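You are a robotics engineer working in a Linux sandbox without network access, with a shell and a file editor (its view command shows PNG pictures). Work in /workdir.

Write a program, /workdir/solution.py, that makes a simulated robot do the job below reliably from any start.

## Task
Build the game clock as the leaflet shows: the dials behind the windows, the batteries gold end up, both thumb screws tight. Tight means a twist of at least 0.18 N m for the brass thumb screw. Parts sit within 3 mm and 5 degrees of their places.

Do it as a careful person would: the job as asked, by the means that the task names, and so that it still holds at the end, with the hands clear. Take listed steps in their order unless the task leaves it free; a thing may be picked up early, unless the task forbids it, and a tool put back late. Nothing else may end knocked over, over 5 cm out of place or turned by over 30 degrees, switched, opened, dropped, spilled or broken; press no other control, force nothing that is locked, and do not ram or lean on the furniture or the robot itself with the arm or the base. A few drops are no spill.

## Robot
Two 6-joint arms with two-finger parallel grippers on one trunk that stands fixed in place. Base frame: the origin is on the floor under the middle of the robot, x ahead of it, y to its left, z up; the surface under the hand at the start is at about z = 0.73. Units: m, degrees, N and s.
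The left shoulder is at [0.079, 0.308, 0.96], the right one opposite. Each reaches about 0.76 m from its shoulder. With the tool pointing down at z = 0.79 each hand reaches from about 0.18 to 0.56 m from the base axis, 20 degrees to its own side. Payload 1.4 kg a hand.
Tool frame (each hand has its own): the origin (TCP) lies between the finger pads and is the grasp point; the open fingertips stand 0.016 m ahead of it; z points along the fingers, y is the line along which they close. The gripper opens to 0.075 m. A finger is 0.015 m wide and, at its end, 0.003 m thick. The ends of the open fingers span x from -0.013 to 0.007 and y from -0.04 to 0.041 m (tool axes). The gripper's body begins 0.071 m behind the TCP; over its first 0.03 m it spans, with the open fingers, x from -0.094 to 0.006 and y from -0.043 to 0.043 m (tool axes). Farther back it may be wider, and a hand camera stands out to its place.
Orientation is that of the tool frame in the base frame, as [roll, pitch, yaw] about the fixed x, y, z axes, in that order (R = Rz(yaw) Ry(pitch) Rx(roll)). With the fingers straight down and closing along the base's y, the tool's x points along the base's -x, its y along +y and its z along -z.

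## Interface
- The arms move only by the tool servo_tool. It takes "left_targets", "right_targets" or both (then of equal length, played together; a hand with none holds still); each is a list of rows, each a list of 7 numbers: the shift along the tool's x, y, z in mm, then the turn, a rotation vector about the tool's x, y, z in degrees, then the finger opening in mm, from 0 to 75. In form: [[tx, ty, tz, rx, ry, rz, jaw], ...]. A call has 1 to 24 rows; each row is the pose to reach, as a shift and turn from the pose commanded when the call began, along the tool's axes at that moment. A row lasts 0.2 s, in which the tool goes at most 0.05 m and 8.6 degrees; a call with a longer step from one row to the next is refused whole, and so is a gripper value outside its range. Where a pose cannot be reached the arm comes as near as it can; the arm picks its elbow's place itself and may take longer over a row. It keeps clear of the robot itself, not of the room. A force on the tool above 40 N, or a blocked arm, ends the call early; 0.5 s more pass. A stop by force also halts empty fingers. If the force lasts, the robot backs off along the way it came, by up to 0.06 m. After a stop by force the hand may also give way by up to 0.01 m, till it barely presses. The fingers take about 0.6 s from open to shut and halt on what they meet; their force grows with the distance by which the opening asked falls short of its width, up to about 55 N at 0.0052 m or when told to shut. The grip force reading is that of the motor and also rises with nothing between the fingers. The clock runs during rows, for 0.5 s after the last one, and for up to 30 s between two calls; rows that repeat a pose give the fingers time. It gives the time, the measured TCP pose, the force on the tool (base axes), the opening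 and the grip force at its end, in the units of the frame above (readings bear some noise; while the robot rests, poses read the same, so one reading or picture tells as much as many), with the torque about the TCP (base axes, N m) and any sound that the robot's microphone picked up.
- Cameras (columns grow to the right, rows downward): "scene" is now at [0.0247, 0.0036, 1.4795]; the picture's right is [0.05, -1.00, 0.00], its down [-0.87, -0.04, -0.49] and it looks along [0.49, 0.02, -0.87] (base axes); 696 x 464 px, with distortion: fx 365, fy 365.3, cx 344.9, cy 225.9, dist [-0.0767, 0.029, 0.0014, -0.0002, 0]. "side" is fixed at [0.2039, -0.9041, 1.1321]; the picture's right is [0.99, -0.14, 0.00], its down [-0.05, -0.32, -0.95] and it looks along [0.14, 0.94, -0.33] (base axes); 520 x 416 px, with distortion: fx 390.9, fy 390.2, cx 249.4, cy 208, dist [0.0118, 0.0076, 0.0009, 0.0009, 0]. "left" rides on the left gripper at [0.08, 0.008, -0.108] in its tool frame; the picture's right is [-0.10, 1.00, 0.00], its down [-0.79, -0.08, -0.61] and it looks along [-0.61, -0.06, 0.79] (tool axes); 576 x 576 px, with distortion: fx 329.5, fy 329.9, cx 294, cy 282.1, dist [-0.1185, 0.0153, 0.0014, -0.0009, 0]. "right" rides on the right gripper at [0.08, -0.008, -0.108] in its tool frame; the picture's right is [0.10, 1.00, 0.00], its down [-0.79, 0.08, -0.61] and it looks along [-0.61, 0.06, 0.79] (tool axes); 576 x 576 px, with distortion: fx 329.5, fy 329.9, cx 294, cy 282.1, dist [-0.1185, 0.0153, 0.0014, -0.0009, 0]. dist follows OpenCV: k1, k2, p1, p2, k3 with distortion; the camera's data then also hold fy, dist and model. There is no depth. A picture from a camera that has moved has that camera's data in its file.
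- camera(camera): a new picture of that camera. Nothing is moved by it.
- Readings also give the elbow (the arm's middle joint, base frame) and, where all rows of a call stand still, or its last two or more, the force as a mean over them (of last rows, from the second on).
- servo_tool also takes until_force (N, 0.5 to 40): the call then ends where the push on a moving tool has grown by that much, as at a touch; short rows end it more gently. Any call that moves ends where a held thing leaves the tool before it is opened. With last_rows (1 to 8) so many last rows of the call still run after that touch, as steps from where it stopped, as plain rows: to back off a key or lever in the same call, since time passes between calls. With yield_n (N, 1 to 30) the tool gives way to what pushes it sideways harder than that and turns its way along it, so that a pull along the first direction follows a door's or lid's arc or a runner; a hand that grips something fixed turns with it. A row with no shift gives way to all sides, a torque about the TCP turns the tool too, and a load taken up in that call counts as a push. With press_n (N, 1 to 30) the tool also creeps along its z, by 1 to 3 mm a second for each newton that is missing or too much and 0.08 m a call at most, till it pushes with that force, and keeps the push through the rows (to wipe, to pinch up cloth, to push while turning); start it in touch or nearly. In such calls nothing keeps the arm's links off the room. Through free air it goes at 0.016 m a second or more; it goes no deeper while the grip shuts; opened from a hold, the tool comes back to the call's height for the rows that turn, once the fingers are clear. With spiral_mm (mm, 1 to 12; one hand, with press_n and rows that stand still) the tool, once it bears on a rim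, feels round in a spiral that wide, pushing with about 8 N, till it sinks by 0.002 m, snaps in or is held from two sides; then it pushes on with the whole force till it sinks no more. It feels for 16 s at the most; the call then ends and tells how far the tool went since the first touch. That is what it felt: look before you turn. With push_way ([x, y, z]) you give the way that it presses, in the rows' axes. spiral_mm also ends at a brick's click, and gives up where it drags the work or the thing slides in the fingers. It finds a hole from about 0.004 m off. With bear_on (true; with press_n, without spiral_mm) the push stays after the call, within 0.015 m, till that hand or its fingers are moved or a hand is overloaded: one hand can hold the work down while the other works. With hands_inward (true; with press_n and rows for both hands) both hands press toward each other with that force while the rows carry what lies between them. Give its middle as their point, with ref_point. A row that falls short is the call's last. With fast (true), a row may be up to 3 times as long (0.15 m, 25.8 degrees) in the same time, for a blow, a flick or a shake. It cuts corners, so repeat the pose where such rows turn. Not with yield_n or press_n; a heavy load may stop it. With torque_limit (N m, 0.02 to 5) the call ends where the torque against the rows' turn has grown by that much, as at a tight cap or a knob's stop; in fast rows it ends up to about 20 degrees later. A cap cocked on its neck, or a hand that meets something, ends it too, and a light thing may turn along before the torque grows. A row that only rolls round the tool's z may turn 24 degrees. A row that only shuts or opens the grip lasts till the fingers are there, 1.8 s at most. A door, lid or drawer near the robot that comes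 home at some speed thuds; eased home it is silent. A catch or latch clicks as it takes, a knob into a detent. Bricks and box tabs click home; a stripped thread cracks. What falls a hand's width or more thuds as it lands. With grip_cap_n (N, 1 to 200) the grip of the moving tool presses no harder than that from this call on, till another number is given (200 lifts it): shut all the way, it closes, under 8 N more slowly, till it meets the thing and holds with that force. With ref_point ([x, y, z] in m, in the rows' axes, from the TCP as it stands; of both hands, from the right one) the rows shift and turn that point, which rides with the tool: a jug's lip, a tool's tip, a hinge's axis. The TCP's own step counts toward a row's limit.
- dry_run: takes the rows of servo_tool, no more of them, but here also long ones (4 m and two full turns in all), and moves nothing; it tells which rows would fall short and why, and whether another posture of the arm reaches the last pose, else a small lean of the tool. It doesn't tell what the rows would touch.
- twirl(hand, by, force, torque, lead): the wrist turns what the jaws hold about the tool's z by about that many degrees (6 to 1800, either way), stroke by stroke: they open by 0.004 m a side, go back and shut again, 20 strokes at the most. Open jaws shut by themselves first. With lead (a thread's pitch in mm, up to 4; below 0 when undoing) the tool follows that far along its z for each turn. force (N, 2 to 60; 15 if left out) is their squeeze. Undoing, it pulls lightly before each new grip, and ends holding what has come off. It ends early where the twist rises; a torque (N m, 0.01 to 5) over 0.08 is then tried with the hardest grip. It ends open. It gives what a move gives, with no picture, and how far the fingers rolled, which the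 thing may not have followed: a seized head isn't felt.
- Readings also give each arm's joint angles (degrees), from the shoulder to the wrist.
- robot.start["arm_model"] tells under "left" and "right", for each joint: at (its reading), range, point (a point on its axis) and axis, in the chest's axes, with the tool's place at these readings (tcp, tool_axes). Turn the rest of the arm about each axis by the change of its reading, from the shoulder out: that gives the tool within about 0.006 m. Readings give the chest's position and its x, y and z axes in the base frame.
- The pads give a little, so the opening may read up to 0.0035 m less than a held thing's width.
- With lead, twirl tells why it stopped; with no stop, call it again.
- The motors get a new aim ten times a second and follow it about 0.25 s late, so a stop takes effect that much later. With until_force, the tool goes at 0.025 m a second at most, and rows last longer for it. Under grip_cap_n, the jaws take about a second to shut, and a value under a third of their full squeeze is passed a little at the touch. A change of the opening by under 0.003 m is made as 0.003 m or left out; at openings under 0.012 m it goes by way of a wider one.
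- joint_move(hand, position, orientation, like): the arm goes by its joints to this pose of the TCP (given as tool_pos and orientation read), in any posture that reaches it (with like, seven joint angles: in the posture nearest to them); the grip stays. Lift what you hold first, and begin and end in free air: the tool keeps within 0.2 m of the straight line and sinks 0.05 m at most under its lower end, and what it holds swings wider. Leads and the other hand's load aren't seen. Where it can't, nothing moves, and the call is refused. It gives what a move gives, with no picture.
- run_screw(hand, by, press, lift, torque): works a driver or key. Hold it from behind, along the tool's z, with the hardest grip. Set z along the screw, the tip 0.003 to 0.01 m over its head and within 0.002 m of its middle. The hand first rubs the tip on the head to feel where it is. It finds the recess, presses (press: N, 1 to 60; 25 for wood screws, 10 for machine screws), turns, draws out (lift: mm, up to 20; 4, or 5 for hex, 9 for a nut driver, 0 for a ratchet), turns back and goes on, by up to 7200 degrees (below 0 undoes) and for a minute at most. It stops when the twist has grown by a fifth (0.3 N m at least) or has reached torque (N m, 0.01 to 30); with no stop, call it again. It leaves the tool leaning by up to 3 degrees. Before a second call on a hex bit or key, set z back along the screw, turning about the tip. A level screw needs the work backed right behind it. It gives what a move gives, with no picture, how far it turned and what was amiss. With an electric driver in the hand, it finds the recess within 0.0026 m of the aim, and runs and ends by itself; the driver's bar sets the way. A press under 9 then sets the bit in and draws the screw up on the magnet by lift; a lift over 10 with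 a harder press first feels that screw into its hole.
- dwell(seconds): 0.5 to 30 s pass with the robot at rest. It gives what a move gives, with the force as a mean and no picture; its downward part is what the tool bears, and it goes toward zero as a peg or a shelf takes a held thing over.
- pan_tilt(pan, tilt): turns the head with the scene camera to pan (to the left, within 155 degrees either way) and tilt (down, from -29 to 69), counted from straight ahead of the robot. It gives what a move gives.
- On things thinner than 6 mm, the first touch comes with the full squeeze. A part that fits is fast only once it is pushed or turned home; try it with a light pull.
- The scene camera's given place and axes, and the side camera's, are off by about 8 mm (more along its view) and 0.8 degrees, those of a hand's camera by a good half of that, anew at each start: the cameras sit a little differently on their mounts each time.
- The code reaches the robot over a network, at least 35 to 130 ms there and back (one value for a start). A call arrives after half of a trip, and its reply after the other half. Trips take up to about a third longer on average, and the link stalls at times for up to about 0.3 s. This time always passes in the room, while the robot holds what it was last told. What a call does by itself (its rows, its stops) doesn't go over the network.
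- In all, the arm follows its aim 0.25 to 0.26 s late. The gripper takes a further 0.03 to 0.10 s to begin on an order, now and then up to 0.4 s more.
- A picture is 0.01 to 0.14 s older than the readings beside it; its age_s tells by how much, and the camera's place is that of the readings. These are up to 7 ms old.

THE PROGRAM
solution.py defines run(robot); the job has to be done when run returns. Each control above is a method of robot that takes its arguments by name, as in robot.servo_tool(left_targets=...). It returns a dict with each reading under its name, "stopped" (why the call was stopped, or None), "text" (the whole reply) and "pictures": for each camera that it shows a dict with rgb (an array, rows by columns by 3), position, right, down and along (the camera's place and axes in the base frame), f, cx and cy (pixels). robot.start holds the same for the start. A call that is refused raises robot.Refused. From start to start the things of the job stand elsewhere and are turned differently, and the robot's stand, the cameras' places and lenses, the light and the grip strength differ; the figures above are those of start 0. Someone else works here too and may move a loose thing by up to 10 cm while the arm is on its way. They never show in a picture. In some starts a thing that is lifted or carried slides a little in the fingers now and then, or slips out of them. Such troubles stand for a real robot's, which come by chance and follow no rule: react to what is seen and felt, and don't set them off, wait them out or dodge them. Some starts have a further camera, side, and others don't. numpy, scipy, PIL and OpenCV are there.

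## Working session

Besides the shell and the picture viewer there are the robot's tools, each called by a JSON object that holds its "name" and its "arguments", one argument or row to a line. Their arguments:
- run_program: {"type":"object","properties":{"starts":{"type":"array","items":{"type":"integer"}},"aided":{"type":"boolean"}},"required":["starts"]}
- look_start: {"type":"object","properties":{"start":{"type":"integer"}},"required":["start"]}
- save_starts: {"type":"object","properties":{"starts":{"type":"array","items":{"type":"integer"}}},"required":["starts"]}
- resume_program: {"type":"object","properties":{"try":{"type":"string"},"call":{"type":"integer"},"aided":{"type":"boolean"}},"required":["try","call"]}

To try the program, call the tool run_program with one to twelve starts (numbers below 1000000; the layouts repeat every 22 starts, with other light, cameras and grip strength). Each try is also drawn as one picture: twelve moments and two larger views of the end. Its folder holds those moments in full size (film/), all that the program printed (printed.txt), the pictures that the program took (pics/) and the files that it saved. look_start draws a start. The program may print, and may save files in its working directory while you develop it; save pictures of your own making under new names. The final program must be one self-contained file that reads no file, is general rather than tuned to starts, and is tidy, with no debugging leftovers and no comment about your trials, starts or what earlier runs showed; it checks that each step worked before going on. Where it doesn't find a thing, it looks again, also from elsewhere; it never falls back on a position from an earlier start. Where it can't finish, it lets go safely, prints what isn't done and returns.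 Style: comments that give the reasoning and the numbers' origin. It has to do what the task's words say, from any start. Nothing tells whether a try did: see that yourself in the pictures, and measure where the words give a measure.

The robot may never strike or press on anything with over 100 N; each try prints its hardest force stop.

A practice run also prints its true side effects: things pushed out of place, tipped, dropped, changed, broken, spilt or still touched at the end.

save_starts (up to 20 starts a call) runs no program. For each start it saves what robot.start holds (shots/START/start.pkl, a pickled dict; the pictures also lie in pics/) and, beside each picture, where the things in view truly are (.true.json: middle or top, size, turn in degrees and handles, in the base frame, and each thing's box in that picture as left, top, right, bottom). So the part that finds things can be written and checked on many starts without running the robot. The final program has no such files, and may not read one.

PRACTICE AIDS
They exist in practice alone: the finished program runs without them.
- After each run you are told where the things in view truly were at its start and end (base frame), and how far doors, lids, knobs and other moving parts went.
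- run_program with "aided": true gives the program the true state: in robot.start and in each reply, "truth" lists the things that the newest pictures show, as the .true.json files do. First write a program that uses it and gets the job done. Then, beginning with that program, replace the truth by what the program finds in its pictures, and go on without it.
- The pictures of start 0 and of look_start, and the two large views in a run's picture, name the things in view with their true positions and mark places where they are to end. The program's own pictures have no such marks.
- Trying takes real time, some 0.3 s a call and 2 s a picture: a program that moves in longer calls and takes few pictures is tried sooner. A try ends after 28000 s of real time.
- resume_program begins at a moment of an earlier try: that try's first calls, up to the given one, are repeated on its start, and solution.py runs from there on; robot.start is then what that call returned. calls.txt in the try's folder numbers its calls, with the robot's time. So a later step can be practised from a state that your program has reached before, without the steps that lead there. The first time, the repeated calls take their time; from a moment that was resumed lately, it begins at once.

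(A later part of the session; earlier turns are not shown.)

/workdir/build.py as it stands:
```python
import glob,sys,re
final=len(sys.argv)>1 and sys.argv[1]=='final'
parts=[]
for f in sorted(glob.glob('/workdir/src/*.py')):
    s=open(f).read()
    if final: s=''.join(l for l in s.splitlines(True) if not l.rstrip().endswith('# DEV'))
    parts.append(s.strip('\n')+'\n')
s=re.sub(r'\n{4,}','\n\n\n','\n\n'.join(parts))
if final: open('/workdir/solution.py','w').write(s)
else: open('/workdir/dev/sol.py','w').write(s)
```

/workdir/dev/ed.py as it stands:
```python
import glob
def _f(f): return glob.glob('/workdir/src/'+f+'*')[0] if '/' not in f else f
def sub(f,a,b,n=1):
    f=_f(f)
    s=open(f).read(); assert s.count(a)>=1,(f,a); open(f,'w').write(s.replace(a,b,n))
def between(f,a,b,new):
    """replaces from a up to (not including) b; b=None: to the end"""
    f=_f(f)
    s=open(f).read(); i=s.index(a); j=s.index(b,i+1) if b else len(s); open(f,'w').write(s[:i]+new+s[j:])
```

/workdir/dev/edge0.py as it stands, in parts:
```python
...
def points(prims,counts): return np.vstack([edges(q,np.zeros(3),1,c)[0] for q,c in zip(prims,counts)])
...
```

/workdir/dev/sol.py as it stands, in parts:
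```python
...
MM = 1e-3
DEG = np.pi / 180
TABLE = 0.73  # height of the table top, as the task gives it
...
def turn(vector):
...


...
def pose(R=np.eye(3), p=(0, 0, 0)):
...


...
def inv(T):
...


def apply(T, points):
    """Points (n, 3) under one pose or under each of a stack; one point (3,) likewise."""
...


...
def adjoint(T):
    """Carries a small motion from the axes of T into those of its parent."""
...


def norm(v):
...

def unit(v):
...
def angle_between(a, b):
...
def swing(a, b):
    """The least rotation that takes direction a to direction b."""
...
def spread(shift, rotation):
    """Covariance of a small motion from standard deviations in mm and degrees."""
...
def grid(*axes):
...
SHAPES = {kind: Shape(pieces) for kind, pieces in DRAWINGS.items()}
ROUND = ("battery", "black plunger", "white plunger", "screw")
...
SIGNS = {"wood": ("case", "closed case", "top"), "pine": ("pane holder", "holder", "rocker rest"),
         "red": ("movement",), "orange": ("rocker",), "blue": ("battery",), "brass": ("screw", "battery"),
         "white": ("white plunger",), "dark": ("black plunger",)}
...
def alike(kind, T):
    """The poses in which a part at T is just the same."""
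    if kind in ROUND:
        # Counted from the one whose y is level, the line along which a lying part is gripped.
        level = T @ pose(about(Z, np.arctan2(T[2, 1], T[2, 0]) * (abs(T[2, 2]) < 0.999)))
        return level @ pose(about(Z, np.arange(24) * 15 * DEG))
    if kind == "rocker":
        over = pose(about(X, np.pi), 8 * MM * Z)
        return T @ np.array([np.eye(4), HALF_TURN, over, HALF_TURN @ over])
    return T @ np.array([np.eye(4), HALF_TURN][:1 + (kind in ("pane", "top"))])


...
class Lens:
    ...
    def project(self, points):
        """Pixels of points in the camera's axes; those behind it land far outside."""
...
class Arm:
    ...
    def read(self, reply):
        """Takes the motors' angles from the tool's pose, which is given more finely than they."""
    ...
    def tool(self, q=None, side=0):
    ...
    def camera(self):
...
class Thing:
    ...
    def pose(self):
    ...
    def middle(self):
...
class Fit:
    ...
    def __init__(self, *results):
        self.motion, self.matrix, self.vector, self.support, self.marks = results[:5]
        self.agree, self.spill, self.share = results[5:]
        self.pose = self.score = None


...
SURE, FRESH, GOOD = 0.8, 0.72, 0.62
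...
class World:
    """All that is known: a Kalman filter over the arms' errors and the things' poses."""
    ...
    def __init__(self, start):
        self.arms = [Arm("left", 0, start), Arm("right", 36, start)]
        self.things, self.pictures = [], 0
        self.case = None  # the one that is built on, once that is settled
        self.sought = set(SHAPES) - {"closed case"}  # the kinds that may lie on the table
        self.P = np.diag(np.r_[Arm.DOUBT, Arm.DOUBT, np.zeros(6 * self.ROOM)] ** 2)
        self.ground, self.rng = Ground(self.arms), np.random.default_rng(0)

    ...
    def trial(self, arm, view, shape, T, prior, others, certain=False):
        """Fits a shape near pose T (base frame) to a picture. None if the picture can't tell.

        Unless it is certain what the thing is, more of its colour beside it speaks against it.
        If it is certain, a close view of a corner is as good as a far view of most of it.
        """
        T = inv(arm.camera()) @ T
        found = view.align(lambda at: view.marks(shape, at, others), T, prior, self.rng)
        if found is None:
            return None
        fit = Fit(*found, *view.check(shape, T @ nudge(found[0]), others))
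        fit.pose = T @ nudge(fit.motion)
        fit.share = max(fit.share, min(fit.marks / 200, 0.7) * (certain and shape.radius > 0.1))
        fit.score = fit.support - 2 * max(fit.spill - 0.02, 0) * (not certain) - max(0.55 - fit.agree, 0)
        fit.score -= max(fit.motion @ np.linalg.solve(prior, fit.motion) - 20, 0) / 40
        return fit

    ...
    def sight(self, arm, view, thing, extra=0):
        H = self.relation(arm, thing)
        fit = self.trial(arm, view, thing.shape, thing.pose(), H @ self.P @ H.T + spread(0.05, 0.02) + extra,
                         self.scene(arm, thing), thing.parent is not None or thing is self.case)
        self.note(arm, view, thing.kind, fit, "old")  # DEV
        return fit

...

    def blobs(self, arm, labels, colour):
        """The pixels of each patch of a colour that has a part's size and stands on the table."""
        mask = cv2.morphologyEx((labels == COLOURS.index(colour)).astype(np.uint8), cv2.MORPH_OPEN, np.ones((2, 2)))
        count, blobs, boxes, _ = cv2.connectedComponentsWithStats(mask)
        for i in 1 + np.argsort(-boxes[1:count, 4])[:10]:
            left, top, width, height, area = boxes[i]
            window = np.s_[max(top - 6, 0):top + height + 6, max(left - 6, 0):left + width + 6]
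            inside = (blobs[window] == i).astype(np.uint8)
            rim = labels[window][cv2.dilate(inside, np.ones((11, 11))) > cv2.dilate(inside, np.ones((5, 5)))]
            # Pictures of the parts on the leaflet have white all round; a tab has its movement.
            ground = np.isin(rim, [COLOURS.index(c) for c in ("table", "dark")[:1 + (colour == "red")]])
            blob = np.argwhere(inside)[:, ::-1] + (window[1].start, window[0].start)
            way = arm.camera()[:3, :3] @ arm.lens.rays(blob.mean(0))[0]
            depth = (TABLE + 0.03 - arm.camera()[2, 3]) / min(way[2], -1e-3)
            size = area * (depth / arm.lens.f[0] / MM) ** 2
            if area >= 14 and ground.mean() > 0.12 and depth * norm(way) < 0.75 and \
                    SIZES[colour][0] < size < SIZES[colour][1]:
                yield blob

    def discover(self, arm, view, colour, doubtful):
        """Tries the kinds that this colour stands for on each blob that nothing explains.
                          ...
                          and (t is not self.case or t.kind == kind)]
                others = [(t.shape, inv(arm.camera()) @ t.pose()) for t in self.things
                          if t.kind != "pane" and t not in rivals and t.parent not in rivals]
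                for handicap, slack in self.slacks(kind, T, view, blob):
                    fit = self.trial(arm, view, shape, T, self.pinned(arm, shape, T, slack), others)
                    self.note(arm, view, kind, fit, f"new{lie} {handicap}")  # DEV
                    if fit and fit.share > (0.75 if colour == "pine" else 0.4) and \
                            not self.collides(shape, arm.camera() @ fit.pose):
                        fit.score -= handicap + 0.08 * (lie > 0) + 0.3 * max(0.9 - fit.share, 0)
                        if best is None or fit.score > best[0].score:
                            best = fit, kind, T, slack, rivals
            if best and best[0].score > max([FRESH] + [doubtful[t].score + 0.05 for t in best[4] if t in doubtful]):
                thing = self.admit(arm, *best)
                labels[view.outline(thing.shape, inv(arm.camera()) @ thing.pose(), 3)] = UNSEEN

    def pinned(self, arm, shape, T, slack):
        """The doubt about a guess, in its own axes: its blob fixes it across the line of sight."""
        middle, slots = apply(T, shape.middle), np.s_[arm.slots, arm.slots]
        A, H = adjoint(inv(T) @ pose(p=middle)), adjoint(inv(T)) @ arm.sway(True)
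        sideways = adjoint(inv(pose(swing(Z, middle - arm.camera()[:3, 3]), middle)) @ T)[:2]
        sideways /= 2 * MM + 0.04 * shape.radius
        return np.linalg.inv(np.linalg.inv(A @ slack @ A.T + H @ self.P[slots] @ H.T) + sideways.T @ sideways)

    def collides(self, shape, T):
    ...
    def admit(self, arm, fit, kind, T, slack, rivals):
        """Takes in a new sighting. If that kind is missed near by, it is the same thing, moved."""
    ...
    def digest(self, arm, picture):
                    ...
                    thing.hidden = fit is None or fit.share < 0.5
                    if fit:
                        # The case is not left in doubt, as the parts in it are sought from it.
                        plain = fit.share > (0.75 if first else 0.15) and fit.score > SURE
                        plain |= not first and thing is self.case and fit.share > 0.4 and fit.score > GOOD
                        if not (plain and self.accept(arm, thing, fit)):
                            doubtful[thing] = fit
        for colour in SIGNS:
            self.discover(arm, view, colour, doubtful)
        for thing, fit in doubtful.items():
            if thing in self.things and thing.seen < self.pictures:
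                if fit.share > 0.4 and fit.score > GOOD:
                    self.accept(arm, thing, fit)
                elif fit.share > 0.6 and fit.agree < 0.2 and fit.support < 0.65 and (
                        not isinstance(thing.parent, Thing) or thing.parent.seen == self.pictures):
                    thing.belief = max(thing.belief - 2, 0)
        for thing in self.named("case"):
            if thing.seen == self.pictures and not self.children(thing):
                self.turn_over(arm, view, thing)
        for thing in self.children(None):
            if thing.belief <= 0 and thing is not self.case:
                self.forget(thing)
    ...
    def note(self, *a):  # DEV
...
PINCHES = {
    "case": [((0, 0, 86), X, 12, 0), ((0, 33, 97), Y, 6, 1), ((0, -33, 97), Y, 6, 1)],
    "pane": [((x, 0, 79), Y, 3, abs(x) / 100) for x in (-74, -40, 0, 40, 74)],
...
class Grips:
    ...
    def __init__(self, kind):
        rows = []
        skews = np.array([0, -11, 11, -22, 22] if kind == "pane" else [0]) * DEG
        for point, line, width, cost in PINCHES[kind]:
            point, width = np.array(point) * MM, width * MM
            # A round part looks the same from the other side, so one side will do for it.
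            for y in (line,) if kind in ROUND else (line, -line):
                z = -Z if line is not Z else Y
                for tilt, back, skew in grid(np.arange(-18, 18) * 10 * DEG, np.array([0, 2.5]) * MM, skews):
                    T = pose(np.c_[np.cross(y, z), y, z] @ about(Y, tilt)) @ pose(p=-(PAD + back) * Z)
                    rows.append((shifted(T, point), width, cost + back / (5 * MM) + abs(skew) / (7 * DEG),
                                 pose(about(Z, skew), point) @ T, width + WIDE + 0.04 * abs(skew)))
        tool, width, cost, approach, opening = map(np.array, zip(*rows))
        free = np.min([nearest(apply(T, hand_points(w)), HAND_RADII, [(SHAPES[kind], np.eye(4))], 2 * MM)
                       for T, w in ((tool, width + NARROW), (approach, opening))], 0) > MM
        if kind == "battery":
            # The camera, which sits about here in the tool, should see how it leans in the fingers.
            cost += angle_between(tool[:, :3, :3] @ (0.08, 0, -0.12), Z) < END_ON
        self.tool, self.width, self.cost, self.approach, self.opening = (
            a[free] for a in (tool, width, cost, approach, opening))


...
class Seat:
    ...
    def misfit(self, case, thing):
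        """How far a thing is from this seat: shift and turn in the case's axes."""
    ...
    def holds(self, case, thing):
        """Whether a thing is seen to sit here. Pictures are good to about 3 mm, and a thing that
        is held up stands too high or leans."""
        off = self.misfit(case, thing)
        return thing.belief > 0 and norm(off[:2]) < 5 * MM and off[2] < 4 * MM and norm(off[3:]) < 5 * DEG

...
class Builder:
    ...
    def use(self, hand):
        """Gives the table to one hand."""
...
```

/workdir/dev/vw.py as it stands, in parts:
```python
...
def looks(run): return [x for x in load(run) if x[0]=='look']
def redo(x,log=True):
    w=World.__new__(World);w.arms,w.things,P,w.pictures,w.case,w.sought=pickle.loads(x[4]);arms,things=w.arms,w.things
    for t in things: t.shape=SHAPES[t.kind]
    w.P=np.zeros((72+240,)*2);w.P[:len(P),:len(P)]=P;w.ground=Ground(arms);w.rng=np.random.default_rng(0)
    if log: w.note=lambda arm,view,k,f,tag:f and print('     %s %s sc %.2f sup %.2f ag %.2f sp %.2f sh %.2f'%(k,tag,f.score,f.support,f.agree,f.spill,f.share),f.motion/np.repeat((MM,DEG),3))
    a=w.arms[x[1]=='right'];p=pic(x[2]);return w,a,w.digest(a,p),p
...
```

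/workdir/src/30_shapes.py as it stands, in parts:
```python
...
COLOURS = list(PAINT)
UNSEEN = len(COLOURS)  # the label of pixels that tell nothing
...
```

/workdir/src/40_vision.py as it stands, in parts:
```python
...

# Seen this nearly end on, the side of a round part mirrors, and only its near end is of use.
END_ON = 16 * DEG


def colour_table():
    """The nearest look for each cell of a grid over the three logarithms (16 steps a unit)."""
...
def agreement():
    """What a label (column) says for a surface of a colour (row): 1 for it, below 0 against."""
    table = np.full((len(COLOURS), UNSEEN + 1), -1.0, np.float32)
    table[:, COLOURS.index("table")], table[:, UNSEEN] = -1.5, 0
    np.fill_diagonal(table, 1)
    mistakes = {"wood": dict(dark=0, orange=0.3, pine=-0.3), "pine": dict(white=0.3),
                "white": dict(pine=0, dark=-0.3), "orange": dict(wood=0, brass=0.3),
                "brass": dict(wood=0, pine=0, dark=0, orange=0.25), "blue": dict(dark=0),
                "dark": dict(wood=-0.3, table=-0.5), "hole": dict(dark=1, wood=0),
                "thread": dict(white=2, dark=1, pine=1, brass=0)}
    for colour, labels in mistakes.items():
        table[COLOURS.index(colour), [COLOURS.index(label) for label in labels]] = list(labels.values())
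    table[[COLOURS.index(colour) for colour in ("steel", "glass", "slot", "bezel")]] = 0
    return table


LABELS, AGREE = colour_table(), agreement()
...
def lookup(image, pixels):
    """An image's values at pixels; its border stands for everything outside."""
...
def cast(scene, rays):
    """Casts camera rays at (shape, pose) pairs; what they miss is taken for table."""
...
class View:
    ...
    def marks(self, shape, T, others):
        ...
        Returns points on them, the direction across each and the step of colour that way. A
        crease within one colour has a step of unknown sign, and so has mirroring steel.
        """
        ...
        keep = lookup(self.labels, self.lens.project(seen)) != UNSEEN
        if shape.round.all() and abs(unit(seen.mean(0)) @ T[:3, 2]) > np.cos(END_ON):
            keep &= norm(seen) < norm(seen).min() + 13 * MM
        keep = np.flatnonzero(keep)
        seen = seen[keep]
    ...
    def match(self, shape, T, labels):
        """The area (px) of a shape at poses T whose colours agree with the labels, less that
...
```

View /workdir/v/a.png

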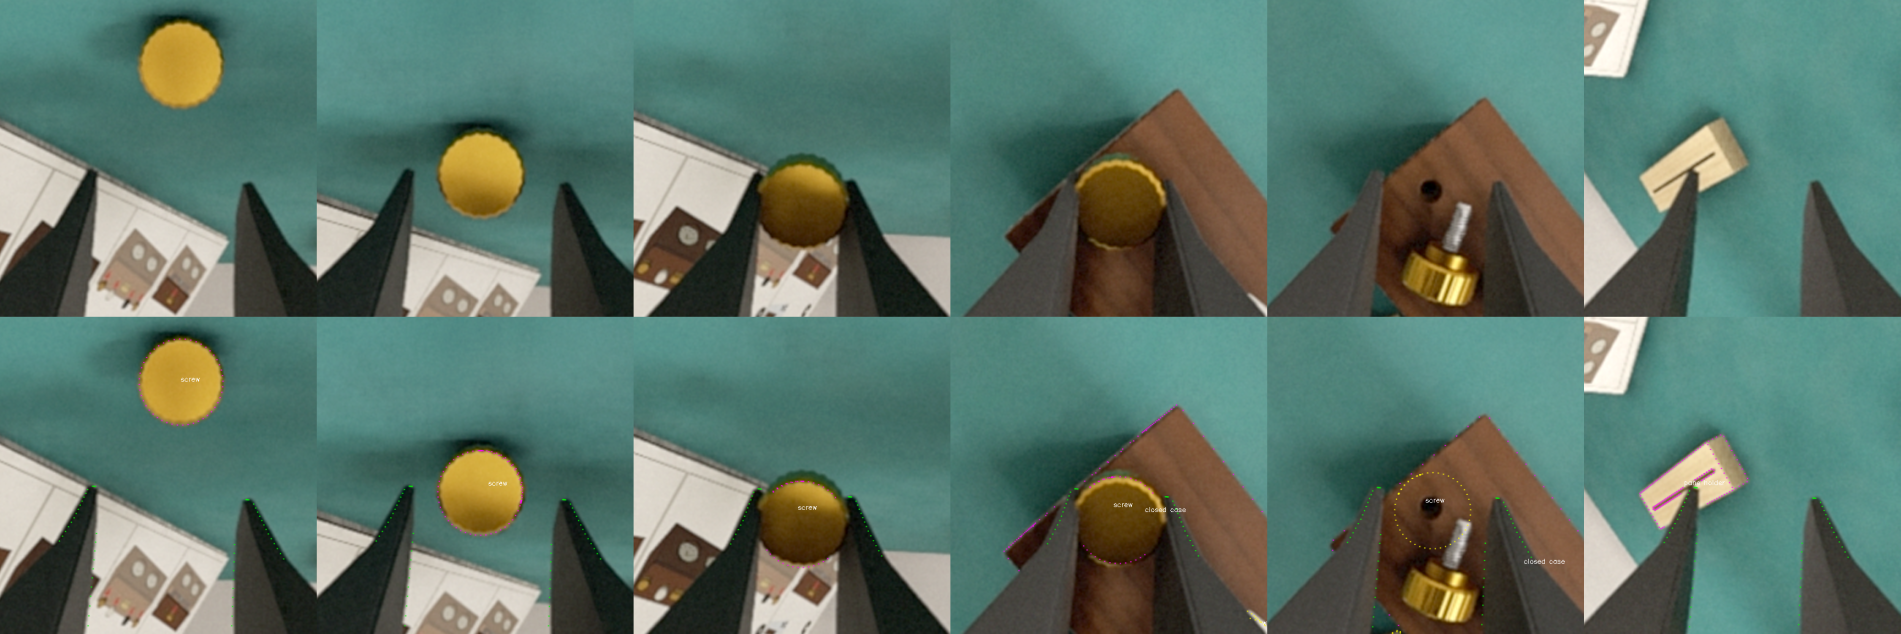

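```bash
cd /workdir/dev; grep -n "^==\|Trouble\|dropped" ../runs/033_start17/log.txt | cut -c1-120 | head -22; cat > near.py <<'E'
"""near.py run x y lo hi : looks in which a table point is in the picture, nearest first"""
from vw import *
L=looks(sys.argv[1]);p=np.array([float(sys.argv[2]),float(sys.argv[3]),.76]);R=[]
for i in range(int(sys.argv[4]),min(int(sys.argv[5]),len(L))):
    arms=pickle.loads(L[i][4])[0];a=arms[L[i][1]=='right'];s=apply(inv(a.camera()),p);u=a.lens.project(s)
    if (u>40).all() and u[0]<536 and u[1]<330: R.append((round(norm(s),2),i,u.round().astype(int).tolist()))
print(sorted(R)[:14])
E
python near.py 033_start17 .422 -.276 60 130
```

```text
22:== finding the case | call 49 look 14 t 94 cpu 21
24:== choosing its place | call 49 look 14 t 94 cpu 21
26:== moving the case | call 49 look 14 t 94 cpu 29
33:Trouble: the right arm was stopped: stopped in row 7 (right hand): the held thing left the tool; the commanded pose i
34:The case was dropped.
35:== choosing its place | call 69 look 18 t 134 cpu 31
37:== moving the case | call 69 look 18 t 134 cpu 39
52:== the pane (part 1) | call 99 look 24 t 194 cpu 41
65:Trouble: the case is not where it was.
66:== the pane (part 1) | call 129 look 32 t 248 cpu 47
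72:Trouble: the case is not where it was.
73:== the pane (part 1) | call 149 look 36 t 290 cpu 51
86:== the movement (part 2) | call 171 look 41 t 332 cpu 56
111:== the movement (part 3) | call 210 look 50 t 399 cpu 61
119:Trouble: the right arm was stopped: stopped in row 11 (right hand): the held thing left the tool; the commanded pose
120:The movement was dropped.
121:== the movement (part 3) | call 226 look 54 t 425 cpu 64
125:Trouble: not found: movement.
126:== the movement (part 3) | call 302 look 72 t 575 cpu 79
131:Trouble: not found: movement.
132:== the movement (part 3) | call 374 look 90 t 727 cpu 96
136:Trouble: not found: movement.
[(np.float64(0.32), 81, [478, 311]), (np.float64(0.32), 91, [166, 137]), (np.float64(0.32), 102, [471, 317]), (np.float64(0.33), 117, [476, 296]), (np.float64(0.34), 60, [474, 296]), (np.float64(0.34), 67, [498, 153]), (np.float64(0.34), 82, [469, 297]), (np.float64(0.34), 96, [473, 296]), (np.float64(0.36), 66, [300, 298]), (np.float64(0.36), 72, [248, 155]), (np.float64(0.36), 103, [451, 211]), (np.float64(0.36), 111, [164, 188]), (np.float64(0.36), 118, [451, 212]), (np.float64(0.36), 123, [299, 297])]
```

```bash
cd /workdir/dev; sed -n 52,72p ../runs/033_start17/log.txt | cut -c1-110 | grep -v miss; python vw.py 033_start17 66:200,200,200 91:70,40,200 72:150,60,200 | grep "movement\|look"; cat > sm.py <<'E'
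import cv2,sys
k=float(sys.argv[1]);cv2.imwrite('/workdir/v/a.png',cv2.resize(cv2.imread('/workdir/v/a.png'),None,fx=k,fy=k,interpolation=cv2.INTER_AREA))
E
python sm.py .7
```

```text
== the pane (part 1) | call 99 look 24 t 194 cpu 41
pane left cost 3.1 0 tilt 50/50 skew 0 t 194.1
  look 0 True True [-0.0, 0.5, -0.0, 0.0, 0.0, -0.0]
  anchor [-1.1, -2.7, 1.3, 0.3, -0.0, -0.3]
  look 1 True False [-0.3, 1.8, 0.1, 0.0, 0.1, -0.0]
  look 2 False False [-0.4, 2.0, 0.2, -0.0, 0.1, -0.0]
  width 2.1 of 3.0, 51 N
  hold False False case False [0.0, 0.0, 0.0, 0.0, 0.0, 0.0]
  hold False False case False [0.0, 0.0, 0.0, 0.0, 0.0, 0.0]
  anchor [-1.0, 2.0, -1.3, 0.1, -0.0, -0.1]
  hold False False case True [0.0, 0.0, 0.0, 0.0, 0.0, 0.0]
  hold False False case False [0.0, 0.0, 0.0, 0.0, 0.0, 0.0]
Trouble: the case is not where it was.
== the pane (part 1) | call 129 look 32 t 248 cpu 47
pane left cost 3.4 0 tilt 15/50 skew 0 t 238.4
  anchor [-2.2, -2.5, 0.1, 0.3, -0.1, -0.3]
  hold False False case False [0.0, 0.0, 0.0, 0.0, 0.0, 0.0]
  hold False False case True [0.0, 0.0, 0.0, 0.0, 0.0, 0.0]
  hold False False case False [0.0, 0.0, 0.0, 0.0, 0.0, 0.0]
Trouble: the case is not where it was.
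252 looks
look 66
look 91
look 72
     movement old sc 0.40 sup 0.40 ag 0.95 sp 0.00 sh 0.92 [-0.23  0.02 -0.14 -0.04  0.19  0.07]
     movement old sc 0.40 sup 0.40 ag 0.95 sp 0.00 sh 0.92 [-0.25  0.01 -0.03 -0.05  0.17  0.09]
     movement new0 0 sc 0.27 sup 0.32 ag 0.59 sp 0.04 sh 1.00 [-1.73 14.13  0.02  0.   -0.   -6.63]
     movement new0 0 sc 0.33 sup 0.34 ag 0.62 sp 0.02 sh 1.00 [-1.74 11.45  0.02  0.   -0.   -3.34]
```

View /workdir/v/a.png

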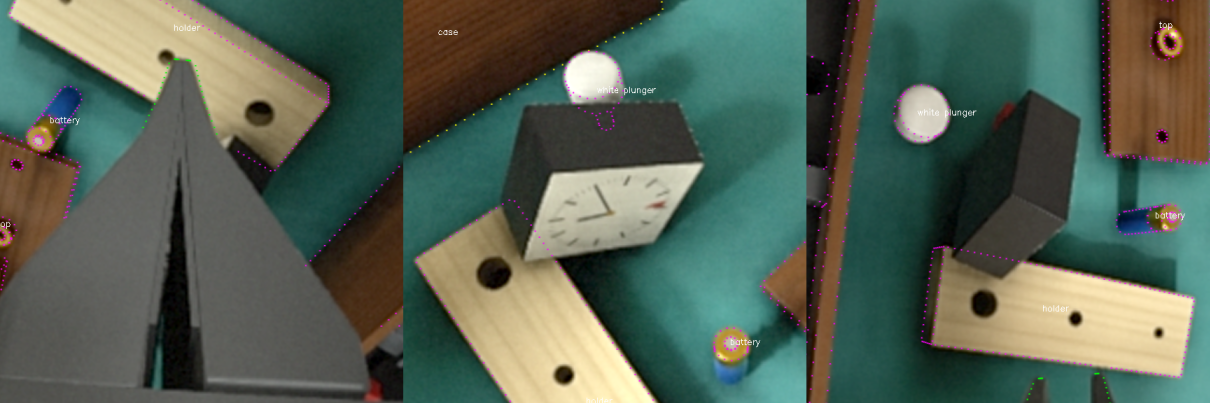

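```bash
cd /workdir/dev; sed -n 17,24p ../runs/033_start16/log.txt | cut -c1-110; python why.py 033_start16 case | grep -v "^holder"; python why.py 033_start19 pane| grep -v "^holder"; for s in 18 14; do c=$(grep "== the screw (part 11)" ../runs/033_start$s/log.txt | head -1 | sed 's/.*call \([0-9]*\).*/\1/'); python why.py 033_start$s:$c screw; done 2>&1 | sed 's/np.float64//g'
```

```text
== finding the case | call 52 look 14 t 101 cpu 21
facing 5.8
== choosing its place | call 52 look 14 t 101 cpu 21
site None [72.1 72.1 72.1]
== the pane (part 1) | call 52 look 14 t 101 cpu 28
pane left cost 1.7 1 tilt 40/40 skew 0 t 100.8
  look 0 False True [-0.0, 0.1, -0.0, -0.0, -0.0, 0.0]
  look 1 True False [-0.0, -0.6, -0.0, -0.2, -0.0, 0.2]
case [630. 145. 783.] axis [0. 0. 1.] workable 48 reach [0 0]
pane [804. 143. 778.] axis [-0.02  0.01  1.  ] workable 2304 reach [0 0]
holder [411. 233. 741.] [-0.03  1.    0.  ]
screw [378. -93. 849.] axis [ 0.   -0.01  1.  ] workable 720 reach [143 301]
   left tilt 10 close.z -0.01 base 12.0 {}
   left tilt 10 close.z -0.01 base 12.0 {}
   left tilt 20 close.z -0.01 base 12.0 {}
   left tilt 20 close.z -0.01 base 12.0 {}
   right tilt 0 close.z 0.00 base 12.0 {}
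   right tilt 70 close.z 0.00 base 12.0 {}
   right tilt 0 close.z 0.00 base 12.0 {}
   right tilt 60 close.z 0.00 base 12.0 {}
holder [ 429. -368.  741.] [-0.03  1.   -0.  ]
screw [ 476. -353.  742.] axis [-0.88  0.47 -0.09] workable 168 reach [ 0 50]
   right tilt 21 close.z 0.26 base 5.7 {'holder5': (-3.6)}
   right tilt 21 close.z 0.26 base 3.4 {'holder5': (-3.7)}
   right tilt 5 close.z 0.00 base 12.0 {'holder5': (-4.3)}
   right tilt 29 close.z -0.26 base 2.4 {'holder5': (-4.3)}
holder [253. 322. 741.] [0. 1. 0.]
screw [ 382. -166.  849.] axis [ 0. -0.  1.] workable 720 reach [ 89 340]
   left tilt 70 close.z -0.00 base 12.0 {}
   left tilt 60 close.z -0.00 base 12.0 {}
   left tilt 70 close.z -0.00 base 12.0 {}
   left tilt 60 close.z -0.00 base 12.0 {}
   right tilt 20 close.z -0.00 base 12.0 {}
   right tilt 20 close.z -0.00 base 12.0 {}
   right tilt 10 close.z 0.00 base 12.0 {}
   right tilt 10 close.z 0.00 base 12.0 {}
holder [ 252. -277.  741.] [ 0.  1. -0.]
screw [ 191. -197.  738.] axis [ 0.46 -0.77  0.44] workable 168 reach [ 4 60]
   left tilt 21 close.z -0.23 base -18.7 {'holder6': (2.0), 'closed case8': (0.7)}
   left tilt 21 close.z -0.23 base -18.9 {'holder6': (1.3), 'closed case8': (0.4)}
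   left tilt 30 close.z -0.23 base -30.2 {'holder6': (2.9), 'closed case8': (-0.4)}
   left tilt 30 close.z -0.23 base -30.2 {'holder6': (2.8), 'closed case8': (-0.4)}
   right tilt 27 close.z 0.23 base 0.2 {'holder6': (0.4), 'closed case8': (3.6)}
   right tilt 35 close.z 0.23 base 3.8 {'holder6': (-0.3)}
   right tilt 27 close.z 0.23 base -0.7 {'holder6': (0.1), 'closed case8': (3.5)}
   right tilt 14 close.z -0.23 base 5.9 {'holder6': (-0.8)}
```

```bash
cd /workdir/runs; grep -A4 "of 6.0" 03[23]*/log.txt | cut -c1-130 | head -30; cat ../src/30_shapes.py | sed -n 1,128p | grep -v '^$' | sed -n 28,80p
```

```text
032_start11/log.txt:  width 5.9 of 6.0, 60 N
032_start11/log.txt-  hold False False case False [0.0, 0.0, 0.0, 0.0, 0.0, 0.0]
032_start11/log.txt-  anchor [0.8, -0.4, 1.9, 0.3, 0.2, -0.1]
032_start11/log.txt-  hold False False case False [0.0, 0.0, 0.0, 0.0, 0.0, 0.0]
032_start11/log.txt-  down [-2.1, 3.9, -0.1, -1.0, -0.0, 0.5]
--
032_start9/log.txt:  width 5.7 of 6.0, 60 N
032_start9/log.txt-  hold True False case True [-0.4, 0.1, 0.0, 0.1, 0.1, -0.4]
032_start9/log.txt-  hold True False case True [0.1, 0.1, -0.1, 0.1, -0.1, 0.0]
032_start9/log.txt-Trouble: the place for the case is no longer free.
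032_start9/log.txt-== putting down the case | call 341 look 84 t 685 cpu 142
--
033_start11/log.txt:  width 5.9 of 6.0, 60 N
033_start11/log.txt-  hold False False case False [0.0, 0.0, 0.0, 0.0, 0.0, 0.0]
033_start11/log.txt-  anchor [0.8, -1.5, 1.5, 0.2, 0.1, -0.1]
033_start11/log.txt-  hold False False case False [0.0, 0.0, 0.0, 0.0, 0.0, 0.0]
033_start11/log.txt-  down [-2.4, 4.2, 0.1, -1.1, -0.3, 0.8]
--
033_start21/log.txt:  width 5.9 of 6.0, 50 N
033_start21/log.txt-  hold True False case True [-0.3, -0.5, 0.0, -0.4, -0.1, -0.4]
033_start21/log.txt-  hold True False case True [-0.3, 0.2, -0.1, 0.1, 0.1, 0.0]
033_start21/log.txt-  down [-1.9, -5.6, 1.1, 1.2, -0.3, -0.1]
033_start21/log.txt-  put True [-2.9, 7.8, -0.2, -0.1, 0.1, 0.3]
        self.low, self.high = self.corners.min((0, 1)), self.corners.max((0, 1))
        self.middle, self.radius = (self.low + self.high) / 2, norm(self.high - self.low) / 2
        self.skin, self.normal, self.tint, self.area = self.surface(self.radius / 9)
        self.body = self.surface(max(self.radius / 7, 3 * MM), rims=True)[0]
    def place(self, piece, u):
        """Points of pieces, from coordinates that run from -1 to 1 across each."""
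        return np.take_along_axis(self.centre[piece] + self.half[piece] * u, self.back[piece], -1)
    def surface(self, step, rims=False):
        """Points on the outside, with their normals, colours and the area each stands for."""
        piece, spots, normals, areas = [], [], [], []
        for i, half in enumerate(self.half):
            counts = np.maximum(np.round(2 * half / step), 1).astype(int)
            ticks = [np.linspace(-1, 1, n + 1) if rims else (np.arange(n) + 0.5) * 2 / n - 1
                     for n in counts]
            cell = 2 * half / counts
            faces = []
            for k in (2,) if self.round[i] else range(3):
                for side in (-1, 1):
                    u = grid(*ticks[:k], [side], *ticks[k + 1:])
                    u = u[norm(u[:, :2]) <= 1] if self.round[i] else u
                    faces.append((u, np.eye(3)[k] * side + 0 * u, cell.prod() / cell[k]))
            if self.round[i]:
                n = max(8, 3 * counts[0])
                a, z = grid(np.arange(n) * 2 * np.pi / n, ticks[2]).T
                u = np.c_[np.cos(a), np.sin(a), z]
                faces.append((u, u * (1, 1, 0), 2 * np.pi * half[0] / n * cell[2]))
            for u, normal, area in faces:
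                piece += [i] * len(u)
                areas += [area] * len(u)
                spots.append(u)
                normals.append(normal[:, self.back[i]])
        piece, normals = np.array(piece), np.vstack(normals)
        points = self.place(piece, np.vstack(spots))
        outside = self.distances(points + normals * 0.02 * MM).min(-1) > 0
        outside &= self.solid[piece] | (not rims)
        return points[outside], normals[outside], self.colour[piece][outside], np.array(areas)[outside]
    def distances(self, points, pieces=slice(None)):
        """Signed distance of points from each piece (a lower bound near its edges)."""
        half, rods = self.half[pieces], self.round[pieces]
        d = np.abs(points[..., self.order[pieces]] - self.centre[pieces])
        d[..., rods, 0] = d[..., rods, 1] = np.hypot(d[..., rods, 0], d[..., rods, 1])
        d -= half
        d[..., rods, 1] = -1
        return norm(np.maximum(d, 0)) + np.minimum(d.max(-1), 0)
    def distance(self, points):
        batches = np.array_split(points, len(points) // 4000 + 1)
        return np.concatenate([self.distances(batch, self.solid).min(-1) for batch in batches])
    def cast(self, eye, rays):
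        """Where rays first meet the shape: their length, the colour and the kind of face."""
        start = (eye[self.order] - self.centre).astype(np.float32)
        way = rays.astype(np.float32)[:, self.order] + np.float32(1e-9)
        middle, across = -start / way, self.half.astype(np.float32) / np.abs(way)
        near, far = middle - across, middle + across
```

```bash
cd /workdir; sed -n 1,27p src/30_shapes.py; cat src/65_looking.py; grep -n "^def \|^class " src/10_geometry.py src/00_head.py; grep -n "def spread" -A4 src/10_geometry.py
```

```text
# --------------------------------------------------------------------------------- shapes

# Colours as a white-balanced hand camera shows them when the table's green reads 85.
PAINT = {"table": (37, 85, 85), "wood": (72, 40, 23), "pine": (170, 155, 120),
         "brass": (125, 98, 18), "orange": (145, 58, 17), "red": (135, 30, 30),
         "blue": (9, 29, 80), "dark": (24, 25, 28), "white": (178, 180, 180),
         "hole": (5, 5, 5), "steel": (45, 62, 62), "thread": (120, 120, 115), "slot": (95, 80, 60),
         "glass": (120, 135, 140), "bezel": (70, 80, 15)}
COLOURS = list(PAINT)
UNSEEN = len(COLOURS)  # the label of pixels that tell nothing


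def box(colour, x, y, z, solid=True):
    span = np.sort([x, y, z], 1) * MM
    return span.mean(1), np.diff(span)[:, 0] / 2, (0, 1, 2), False, COLOURS.index(colour), solid


def rod(colour, radius, span, at=(0, 0), axis=2, solid=True):
    """A cylinder along z or y. Its numbers are kept in an order that puts the axis last."""
    return (np.r_[at, np.mean(span)] * MM, np.array([radius, radius, np.ptp(span) / 2]) * MM,
            (0, 1, 2) if axis == 2 else (0, 2, 1), True, COLOURS.index(colour), solid)


def disc(colour, radius, level, at=(0, 0), axis=2):
    """A hole or a ring, drawn as a film on the face that lies at this level."""
    return rod(colour, radius, (level - 0.1, level + 0.1), at, axis, solid=False)

# -------------------------------------------------------------------------------- looking

class Scout:
    """Chooses where to look from, out of a pool of postures whose camera faces downward."""

    def __init__(self, world, hands):
        self.world, self.hands, self.pool = world, hands, {}
        for hand in hands:
            # Swing, shoulder, elbow, the hand's pitch, its lean and its roll.
            q = world.rng.uniform((-100, -25, -65, -70, -50, -112), (100, 85, 60, 30, 50, 112), (20000, 6)) * DEG
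            q[:, 3] -= q[:, 1] + q[:, 2]
            T = hand.arm.tool(q)
            x, y, z = T[:, :3, 3].T
            self.pool[hand] = q[(room(q) > 10 * DEG) & (x > 0.15) & (z > TABLE + 0.06) & (z < TABLE + 0.42) &
                                (np.hypot(x - hand.arm.base[0, 3], y - hand.arm.base[1, 3]) > 0.18) &
                                ((T @ hand.arm.eye())[:, 2, 2] < -0.3)]
        ground = world.ground
        cells = ground.points.reshape(*ground.SIZE, 3)[::3, ::3]
        self.spots = cells[(ground.reach[::3, ::3] < 0.85) & (cells[..., 0] > 0.1)] + 0.015 * Z
        self.covered = np.zeros(len(self.spots))

    def postures(self, hand):
        """Those of the pool that keep wrist and camera off the walls."""
        ground, q = self.world.ground, self.pool[hand]
        frames = hand.arm.frames(q)
        points = np.stack([frames[3], frames[-1], frames[-1] @ hand.arm.eye()])[..., :3, 3]
        return q[ground.at(ground.room, points).min(0) > 0.08]

    def quality(self, hand, q, points, scene=None):
        """How well points show from postures: 1 from 0.3 m straight above, 0 if not at all."""
        arm = hand.arm
        cameras = arm.tool(q) @ arm.eye()
        seen = apply(inv(cameras), points)
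        shows = ~lookup(cv2.dilate(arm.mask(hand.jaw, 15).astype(np.uint8), np.ones((41, 41))) > 0,
                        arm.lens.project(seen))
        for camera, rays, clear in zip(cameras, seen, shows) if scene else ():
            rays = rays[clear]
            depth = cast([(shape, inv(camera) @ T) for shape, T in scene], rays / rays[:, 2:])[0]
            clear[clear] = depth > rays[:, 2]
        distance = norm(seen)
        steep = np.clip((cameras[:, None, 2, 3] - points[:, 2]) / distance * 1.4, 0, 1)
        return shows * steep * 0.3 / np.maximum(distance, 0.15)

    def go(self, hand, q, scores, floor, clearance=0.025):
        """Takes a hand to the best of these postures that it can get to. Returns that one."""
        order = np.argsort(-scores)[:40]
        order = order[scores[order] > 0]
        if not len(order):
            return None
        low = hand.spheres(hand.arm, q[order], hand.jaw)
        fine = (low[0][..., 2] - low[1]).min(1) > TABLE + floor
        fine &= hand.clearance(q[order], carried=hand.burden()) > clearance
        for i in order[fine][:4]:
            if hand.route(hand.arm.q, q[i], hand.burden()):
                hand.travel(q[i])
                return q[i]
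        return None

    def forget(self, point, radius):
        """Takes the table round a point as not yet seen."""
        self.covered[norm((self.spots - point)[:, :2]) < radius] = 0

    def sweep(self, hand, worth=1.0):
        """Takes the picture that shows the most of the table not yet seen. Returns its gain."""
        world, ground = self.world, self.world.ground
        beyond = (ground.at(ground.inside, self.spots) < 0) * ground.at(ground.strange, self.spots)
        # Where no table shows and no part is known, there is something to be made out.
        riddle = (ground.at(ground.apart, self.spots) < 0.01) & (ground.at(ground.inside, self.spots) > 0.02) & \
            (ground.at(ground.reach, self.spots) < 0.72)
        want = worth * (0.25 ** (self.covered + beyond) + 2 * riddle * 0.6 ** self.covered)
        q = world.rng.permutation(self.postures(hand))[:1000]
        # Until all is known, the hand stays well above the tallest part.
        q = q[hand.arm.tool(q)[:, 2, 3] > TABLE + 0.19]
        effort = 1 + 0.1 * np.abs(q - hand.arm.q).max(1)
        q = q[np.argsort(-(np.minimum(self.quality(hand, q, self.spots), 1) ** 2 @ want) / effort)[:40]]
        tall = [(t.shape, t.pose()) for t in world.named("case", "movement")]
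        gains = np.minimum(self.quality(hand, q, self.spots, tall), 1) ** 2
        if self.go(hand, q, gains @ want / (1 + 0.1 * np.abs(q - hand.arm.q).max(1)), 0.16) is None:
            return 0
        hand.look()
        gain = np.minimum(self.quality(hand, hand.arm.q[None], self.spots, tall)[0], 1) ** 2
        self.covered += gain
        return gain @ want

    def inspect(self, hand, thing, distance=0.2, rate=None):
        """Looks at a thing from near by, from another side than the last time if possible."""
        world, arm = self.world, hand.arm
        points = apply(thing.pose(), thing.shape.skin[::len(thing.shape.skin) // 25])
        q = self.postures(hand)
        way = (arm.tool(q) @ arm.eye())[:, :3, 3] - thing.middle()
        near = np.exp(-(np.log(norm(way) / (distance + 0.6 * thing.shape.radius)) / 0.45) ** 2)
        near *= rate(unit(way)) if rate else np.clip(
            angle_between(way, arm.camera()[:3, 3] - thing.middle()) / (35 * DEG), 0.3, 1) * unit(way)[:, 2].clip(0) ** 0.5
        order = np.argsort(-np.nan_to_num(near) * (self.quality(hand, q, points[::4]) > 0).mean(1) ** 3)[:40]
        others = [(t.shape, t.pose()) for t in world.things if t is not thing and t.kind != "pane"]
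        share = (self.quality(hand, q[order], points, others) > 0).mean(1)
        scores = near[order] * share ** 3 * (share > 0.5) / (1 + 0.1 * np.abs(q[order] - arm.q).max(1))
        if self.go(hand, q[order], scores, 0.03) is None:
            return False
        hand.look()
        return thing.seen == world.pictures
src/10_geometry.py:4:def turn(vector):
src/10_geometry.py:9:def about(axis, angle):
src/10_geometry.py:13:def pose(R=np.eye(3), p=(0, 0, 0)):
src/10_geometry.py:19:def shifted(T, shift):
src/10_geometry.py:23:def inv(T):
src/10_geometry.py:28:def apply(T, points):
src/10_geometry.py:36:def nudge(motion):
src/10_geometry.py:40:def gap(A, B):
src/10_geometry.py:46:def adjoint(T):
src/10_geometry.py:52:def norm(v):
src/10_geometry.py:56:def unit(v):
src/10_geometry.py:60:def angle_between(a, b):
src/10_geometry.py:64:def swing(a, b):
src/10_geometry.py:69:def spread(shift, rotation):
src/10_geometry.py:74:def grid(*axes):
src/00_head.py:22:def say(*a):  # DEV
src/00_head.py:26:class Trouble(Exception):
src/00_head.py:34:class Stopped(Trouble):
69:def spread(shift, rotation):
70-    """Covariance of a small motion from standard deviations in mm and degrees."""
71-    return np.diag(np.r_[np.broadcast_to(shift, 3) * MM, np.broadcast_to(rotation, 3) * DEG] ** 2)
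72-
73-
```

```bash
cd /workdir/dev; python - <<'E'
from ed import *
sub('40','''# Seen this nearly end on, the side of a round part mirrors, and only its near end is of use.
END_ON = 16 * DEG


''','')
sub('30','''UNSEEN = len(COLOURS)  # the label of pixels that tell nothing
''','''UNSEEN = len(COLOURS)  # the label of pixels that tell nothing
# Seen this nearly end on, a round part's side mirrors the table and its head hides its shank.
END_ON = 25 * DEG
''')
sub('30','''    def distances(self, points''','''    def end_rim(self, eye):
        """Of a round shape that is seen end on: the middle of the rim that shows. Else None."""
        way = unit(eye - self.middle)[2]
        if not self.round.all() or abs(way) < np.cos(END_ON):
            return None
        ends = self.corners[self.half[:, 0] == self.half[:, 0].max(), :, 2]
        return Z * (ends.max() if way > 0 else ends.min())

    def distances(self, points''')
sub('40','''        if shape.round.all() and abs(unit(seen.mean(0)) @ T[:3, 2]) > np.cos(END_ON):
            keep &= norm(seen) < norm(seen).min() + 13 * MM
''','''        if (rim := shape.end_rim(inv(T)[:3, 3])) is not None:
            keep &= np.abs(points[:, 2] - rim[2]) < 1.5 * MM
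''')
sub('40','"wood": dict(dark=0, orange=0.3, pine=-0.3)','"wood": dict(dark=0, orange=0.3, brass=0, pine=-0.3)')
sub('50','''        fit.share = max(fit.share,''','''        if (rim := shape.end_rim(inv(fit.pose)[:3, 3])) is not None:
            # A rim by itself tells in which direction it lies (to 0.7 px), and no more.
            way = rim - inv(fit.pose)[:3, 3]
            H = adjoint(inv(pose(swing(Z, way), rim)))[:2] * arm.lens.f[0] / (0.7 * norm(way))
            fit.matrix, fit.vector, fit.end_on = H.T @ H, H.T @ H @ fit.motion, True
        fit.share = max(fit.share,''')
sub('50','''        self.pose = self.score = None
''','''        self.pose, self.score, self.end_on = None, None, False
''')
sub('50','''self.scene(arm, thing), thing.parent is not None or thing is self.case)''','''self.scene(arm, thing), thing.parent is not None or thing is self.case or thing.belief > 2)''')
sub('50','''                        fit.score -= handicap + 0.08 * (lie > 0) + 0.3 * max(0.9 - fit.share, 0)
''','''                        fit.score -= handicap + 0.08 * (lie > 0) + 0.3 * max(0.9 - fit.share, 0)
                        fit.score -= 0.2 * (fit.end_on and bool(rivals))
''')
sub('50','''        self.P = np.diag(''','''        self.astray = set()  # the kinds that are missed, and may have fallen anywhere
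        self.excused = None  # a thing that was just missed in a picture, but found in its place
        self.P = np.diag(''')
sub('50','''                elif fit.share > 0.6 and fit.agree < 0.2 and fit.support < 0.65 and (''','''                elif fit.share > 0.6 and fit.agree < 0.2 and fit.support < 0.65 and thing is not self.excused and (''')
sub('50','''            self.discover(arm, view, colour, doubtful)
''','''            self.discover(arm, view, colour, doubtful)
        for kind in sorted(self.astray & self.sought):
            self.discover_stray(arm, view, kind)
''')
sub('50','''    def blobs(self, arm, labels, colour):
        """The pixels of each patch of a colour that has a part's size and stands on the table."""''','''    def blobs(self, arm, labels, colour, height=0.03):
        """The pixels of each patch of a colour that has a part's size at this height above the table."""''')
sub('50','depth = (TABLE + 0.03 - arm','depth = (TABLE + height - arm')
sub('50','''    def pinned(self, arm''','''    def discover_stray(self, arm, view, kind):
        """Seeks a fallen part in any pose, on or against anything: wherever its colours show
        in the picture, but not in a drawing of all that is known."""
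        shape, scene, camera = SHAPES[kind], self.scene(arm), arm.camera()
        rays = arm.lens.rays(grid(*[np.arange(1, n, 3) for n in arm.lens.size[::-1]])[:, ::-1])
        depth, drawn, _ = cast(scene, rays)
        depth = np.minimum(depth, (camera[2, 3] - TABLE) / np.maximum(-rays @ camera[2, :3], 1e-3))
        depth, drawn = (a.reshape(-1, len(range(1, arm.lens.size[0], 3))).repeat(3, 0).repeat(3, 1) for a in (depth, drawn))
        own = np.flatnonzero(AGREE[np.unique(shape.tint)].max(0) > 0.5)
        labels = np.where((drawn > 0) & ~np.isin(view.labels, [*own, UNSEEN]), np.uint8(0), view.labels)
        for label in own:
            expected = (AGREE[drawn, label] > 0.5) | ~AGREE.any(1)[drawn]
            labels[(labels == label) & (cv2.dilate(expected.astype(np.uint8), np.ones((9, 9))) > 0)] = UNSEEN
        colour, slack = next(c for c in SIGNS if kind in SIGNS[c]), spread(4, 12)
        for blob in list(self.blobs(arm, labels, colour, 0.07))[:3]:
            fits = []
            for T in camera @ view.tumble(kind, colour, blob, labels, depth, self.rng):
                fit = self.trial(arm, view, shape, T, self.pinned(arm, shape, T, slack), scene)
                self.note(arm, view, kind, fit, "stray")  # DEV
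                if fit and fit.share > 0.6 and fit.score > FRESH and not fit.end_on and \\
                        not self.collides(shape, camera @ fit.pose):
                    fits.append((fit, kind, T, slack, []))
            if fits:
                self.admit(arm, *max(fits, key=lambda found: found[0].score))
                return

    def pinned(self, arm''')
s=open('/workdir/src/40_vision.py').read()
open('/workdir/src/40_vision.py','w').write(s.rstrip('\n')+'''

    def tumble(self, kind, colour, blob, labels, depth, rng):
        """The three poses, turned anyhow, in which a kind best explains a blob. Each is set back
        along its line of sight until it touches what lies behind it, at these depths."""
        shape, ray = SHAPES[kind], self.lens.rays(blob.mean(0))[0]
        coloured = shape.skin[shape.tint == COLOURS.index(colour)]
        turns = Rotation.from_quat(rng.normal(size=(400, 1, 4)).reshape(-1, 4)).as_matrix()[:, None]
        asides = np.zeros((400, 1, 3))
        for shrink, count in ((1, 12), (0.7, 8), (0.45, 5), (0.25, 3), (0.12, 3), (0, 3)):
            far = np.full(turns.shape[:2], lookup(depth, blob.mean(0)) - shape.radius)
            for _ in range(3):
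                poses = pose(turns, far[..., None] * ray + asides - turns @ coloured.mean(0))
                seen = apply(poses, shape.body[::3])
                far += np.clip((lookup(depth, self.lens.project(seen)) - seen[..., 2]).min(-1), -0.03, 0.03)
            score = self.match(shape, poses, labels)
            order = np.argsort(-score.max(1))[:count]
            pick = order, score.argmax(1)[order]
            noise = rng.normal(0, shrink, (2, count, 24, 3)) * (np.arange(24) > 0)[:, None]
            turns = turn(noise[0] * 18 * DEG) @ turns[pick][:, None]
            asides = asides[pick][:, None] + noise[1] * (4 * MM, 4 * MM, 0)
        return poses[pick]
''')
sub('40','rng.normal(size=(400, 1, 4)).reshape(-1, 4)','rng.normal(size=(400, 4))')
sub('70','''        if kind == "battery":
            # The camera, which sits about here in the tool, should see how it leans in the fingers.
            cost += angle_between(tool[:, :3, :3] @ (0.08, 0, -0.12), Z) < END_ON''','''        if kind in ROUND:
            # The camera, which sits about here in the tool, should see how it leans in the fingers.
            cost += 1.5 * (angle_between(tool[:, :3, :3] @ (0.08, 0, -0.12), Z) < END_ON)''')
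sub('70','''    "case": [((0, 0, 86), X, 12, 0), ((0, 33, 97), Y, 6, 1), ((0, -33, 97), Y, 6, 1)],''','''    "case": [((0, 0, 86), X, 12, 0)] + [((0, y, z), Y, 6, z - 96) for y in (-33, 33) for z in (97, 99.5)],''')
sub('70','''        """Whether a thing is seen to sit here. Pictures are good to about 3 mm, and a thing that
        is held up stands too high or leans."""
        off = self.misfit(case, thing)
''','''        """Whether a thing is seen to sit here. Pictures are good to about 3 mm, and a thing that
        is held up stands too high or leans. Little shows of one that sits deep."""
        off = self.misfit(case, thing) / max(self.mouth / 0.025, 1)
''')
sub('./vw.py',"w.rng=np.random.default_rng(0)","w.rng=np.random.default_rng(0);w.excused=None;w.astray=set(os.environ.get('ASTRAY','').split(','))")
E
cd ..; python build.py; cd dev; grep -n "corners =" -B1 -A1 ../src/30_shapes.py; python vw.py 033_start12 208 209 210 211 212| grep "screw\|look"; cat > stray.py <<'E'
"""stray.py run kind lo hi : replays looks with a kind astray, prints what is found"""
from vw import *
L=looks(sys.argv[1]);kind=sys.argv[2];os.environ['ASTRAY']=kind
for i in range(int(sys.argv[3]),min(len(L),int(sys.argv[4]))):
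    S=[];World.note=lambda s,arm,view,k,f,tag:tag=='stray' and f and S.append('%.2f'%f.score);t0=time.time()
    w,a,v,p=redo(L[i],False)
    new=[t for t in w.things if t.kind==kind and t.belief==1 and t.seen==w.pictures]
    if S or new: print(i,' '.join(S),[(np.round(t.middle()*1000).tolist(),np.round(t.pose()[:3,2],2).tolist()) for t in new],'%.1fs'%(time.time()-t0))
E
python stray.py 033_start12 screw 214 240; python stray.py 033_start17 movement 54 90
```

```text
38-        every = np.arange(len(pieces))
39:        self.corners = np.stack([self.place(every, c) for c in grid(*[(-1, 1)] * 3)], 1)
40-        self.low, self.high = self.corners.min((0, 1)), self.corners.max((0, 1))
415 looks
look 208
     screw old sc 1.00 sup 1.00 ag 0.99 sp 0.02 sh 1.00 [ 0.31  0.89 -1.17  0.12 -0.02  0.29]
look 209
     screw old sc 1.00 sup 1.00 ag 0.97 sp 0.00 sh 1.00 [ 0.3   0.42 -0.62  0.09 -0.02  0.1 ]
look 210
     screw old sc 0.90 sup 0.90 ag 0.94 sp 0.00 sh 0.84 [-0.64 -0.16 -1.07  0.16  0.56 -0.01]
look 211
     screw old sc 0.65 sup 0.65 ag 0.98 sp 0.00 sh 0.86 [-0.97 -0.02  0.34  0.04 -0.4  -0.  ]
     screw old sc 0.65 sup 0.65 ag 0.98 sp 0.00 sh 0.86 [-0.97 -0.02  0.34  0.04 -0.4  -0.  ]
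     screw old sc 0.67 sup 0.67 ag 0.98 sp 0.00 sh 0.86 [-1.37 -0.    0.31  0.05  0.15 -0.  ]
look 212
     screw old sc 0.65 sup 0.65 ag 0.99 sp 0.00 sh 0.86 [-0.08  0.01  0.06  0.02 -0.01  0.  ]
     screw old sc 0.65 sup 0.65 ag 0.99 sp 0.00 sh 0.86 [-0.08  0.01  0.06  0.02 -0.01  0.  ]
     screw old sc 0.65 sup 0.65 ag 0.98 sp 0.00 sh 0.86 [-0.27  0.01  0.51  0.03  0.33  0.  ]
214 -0.10 -0.19 -0.30 [] 0.4s
```

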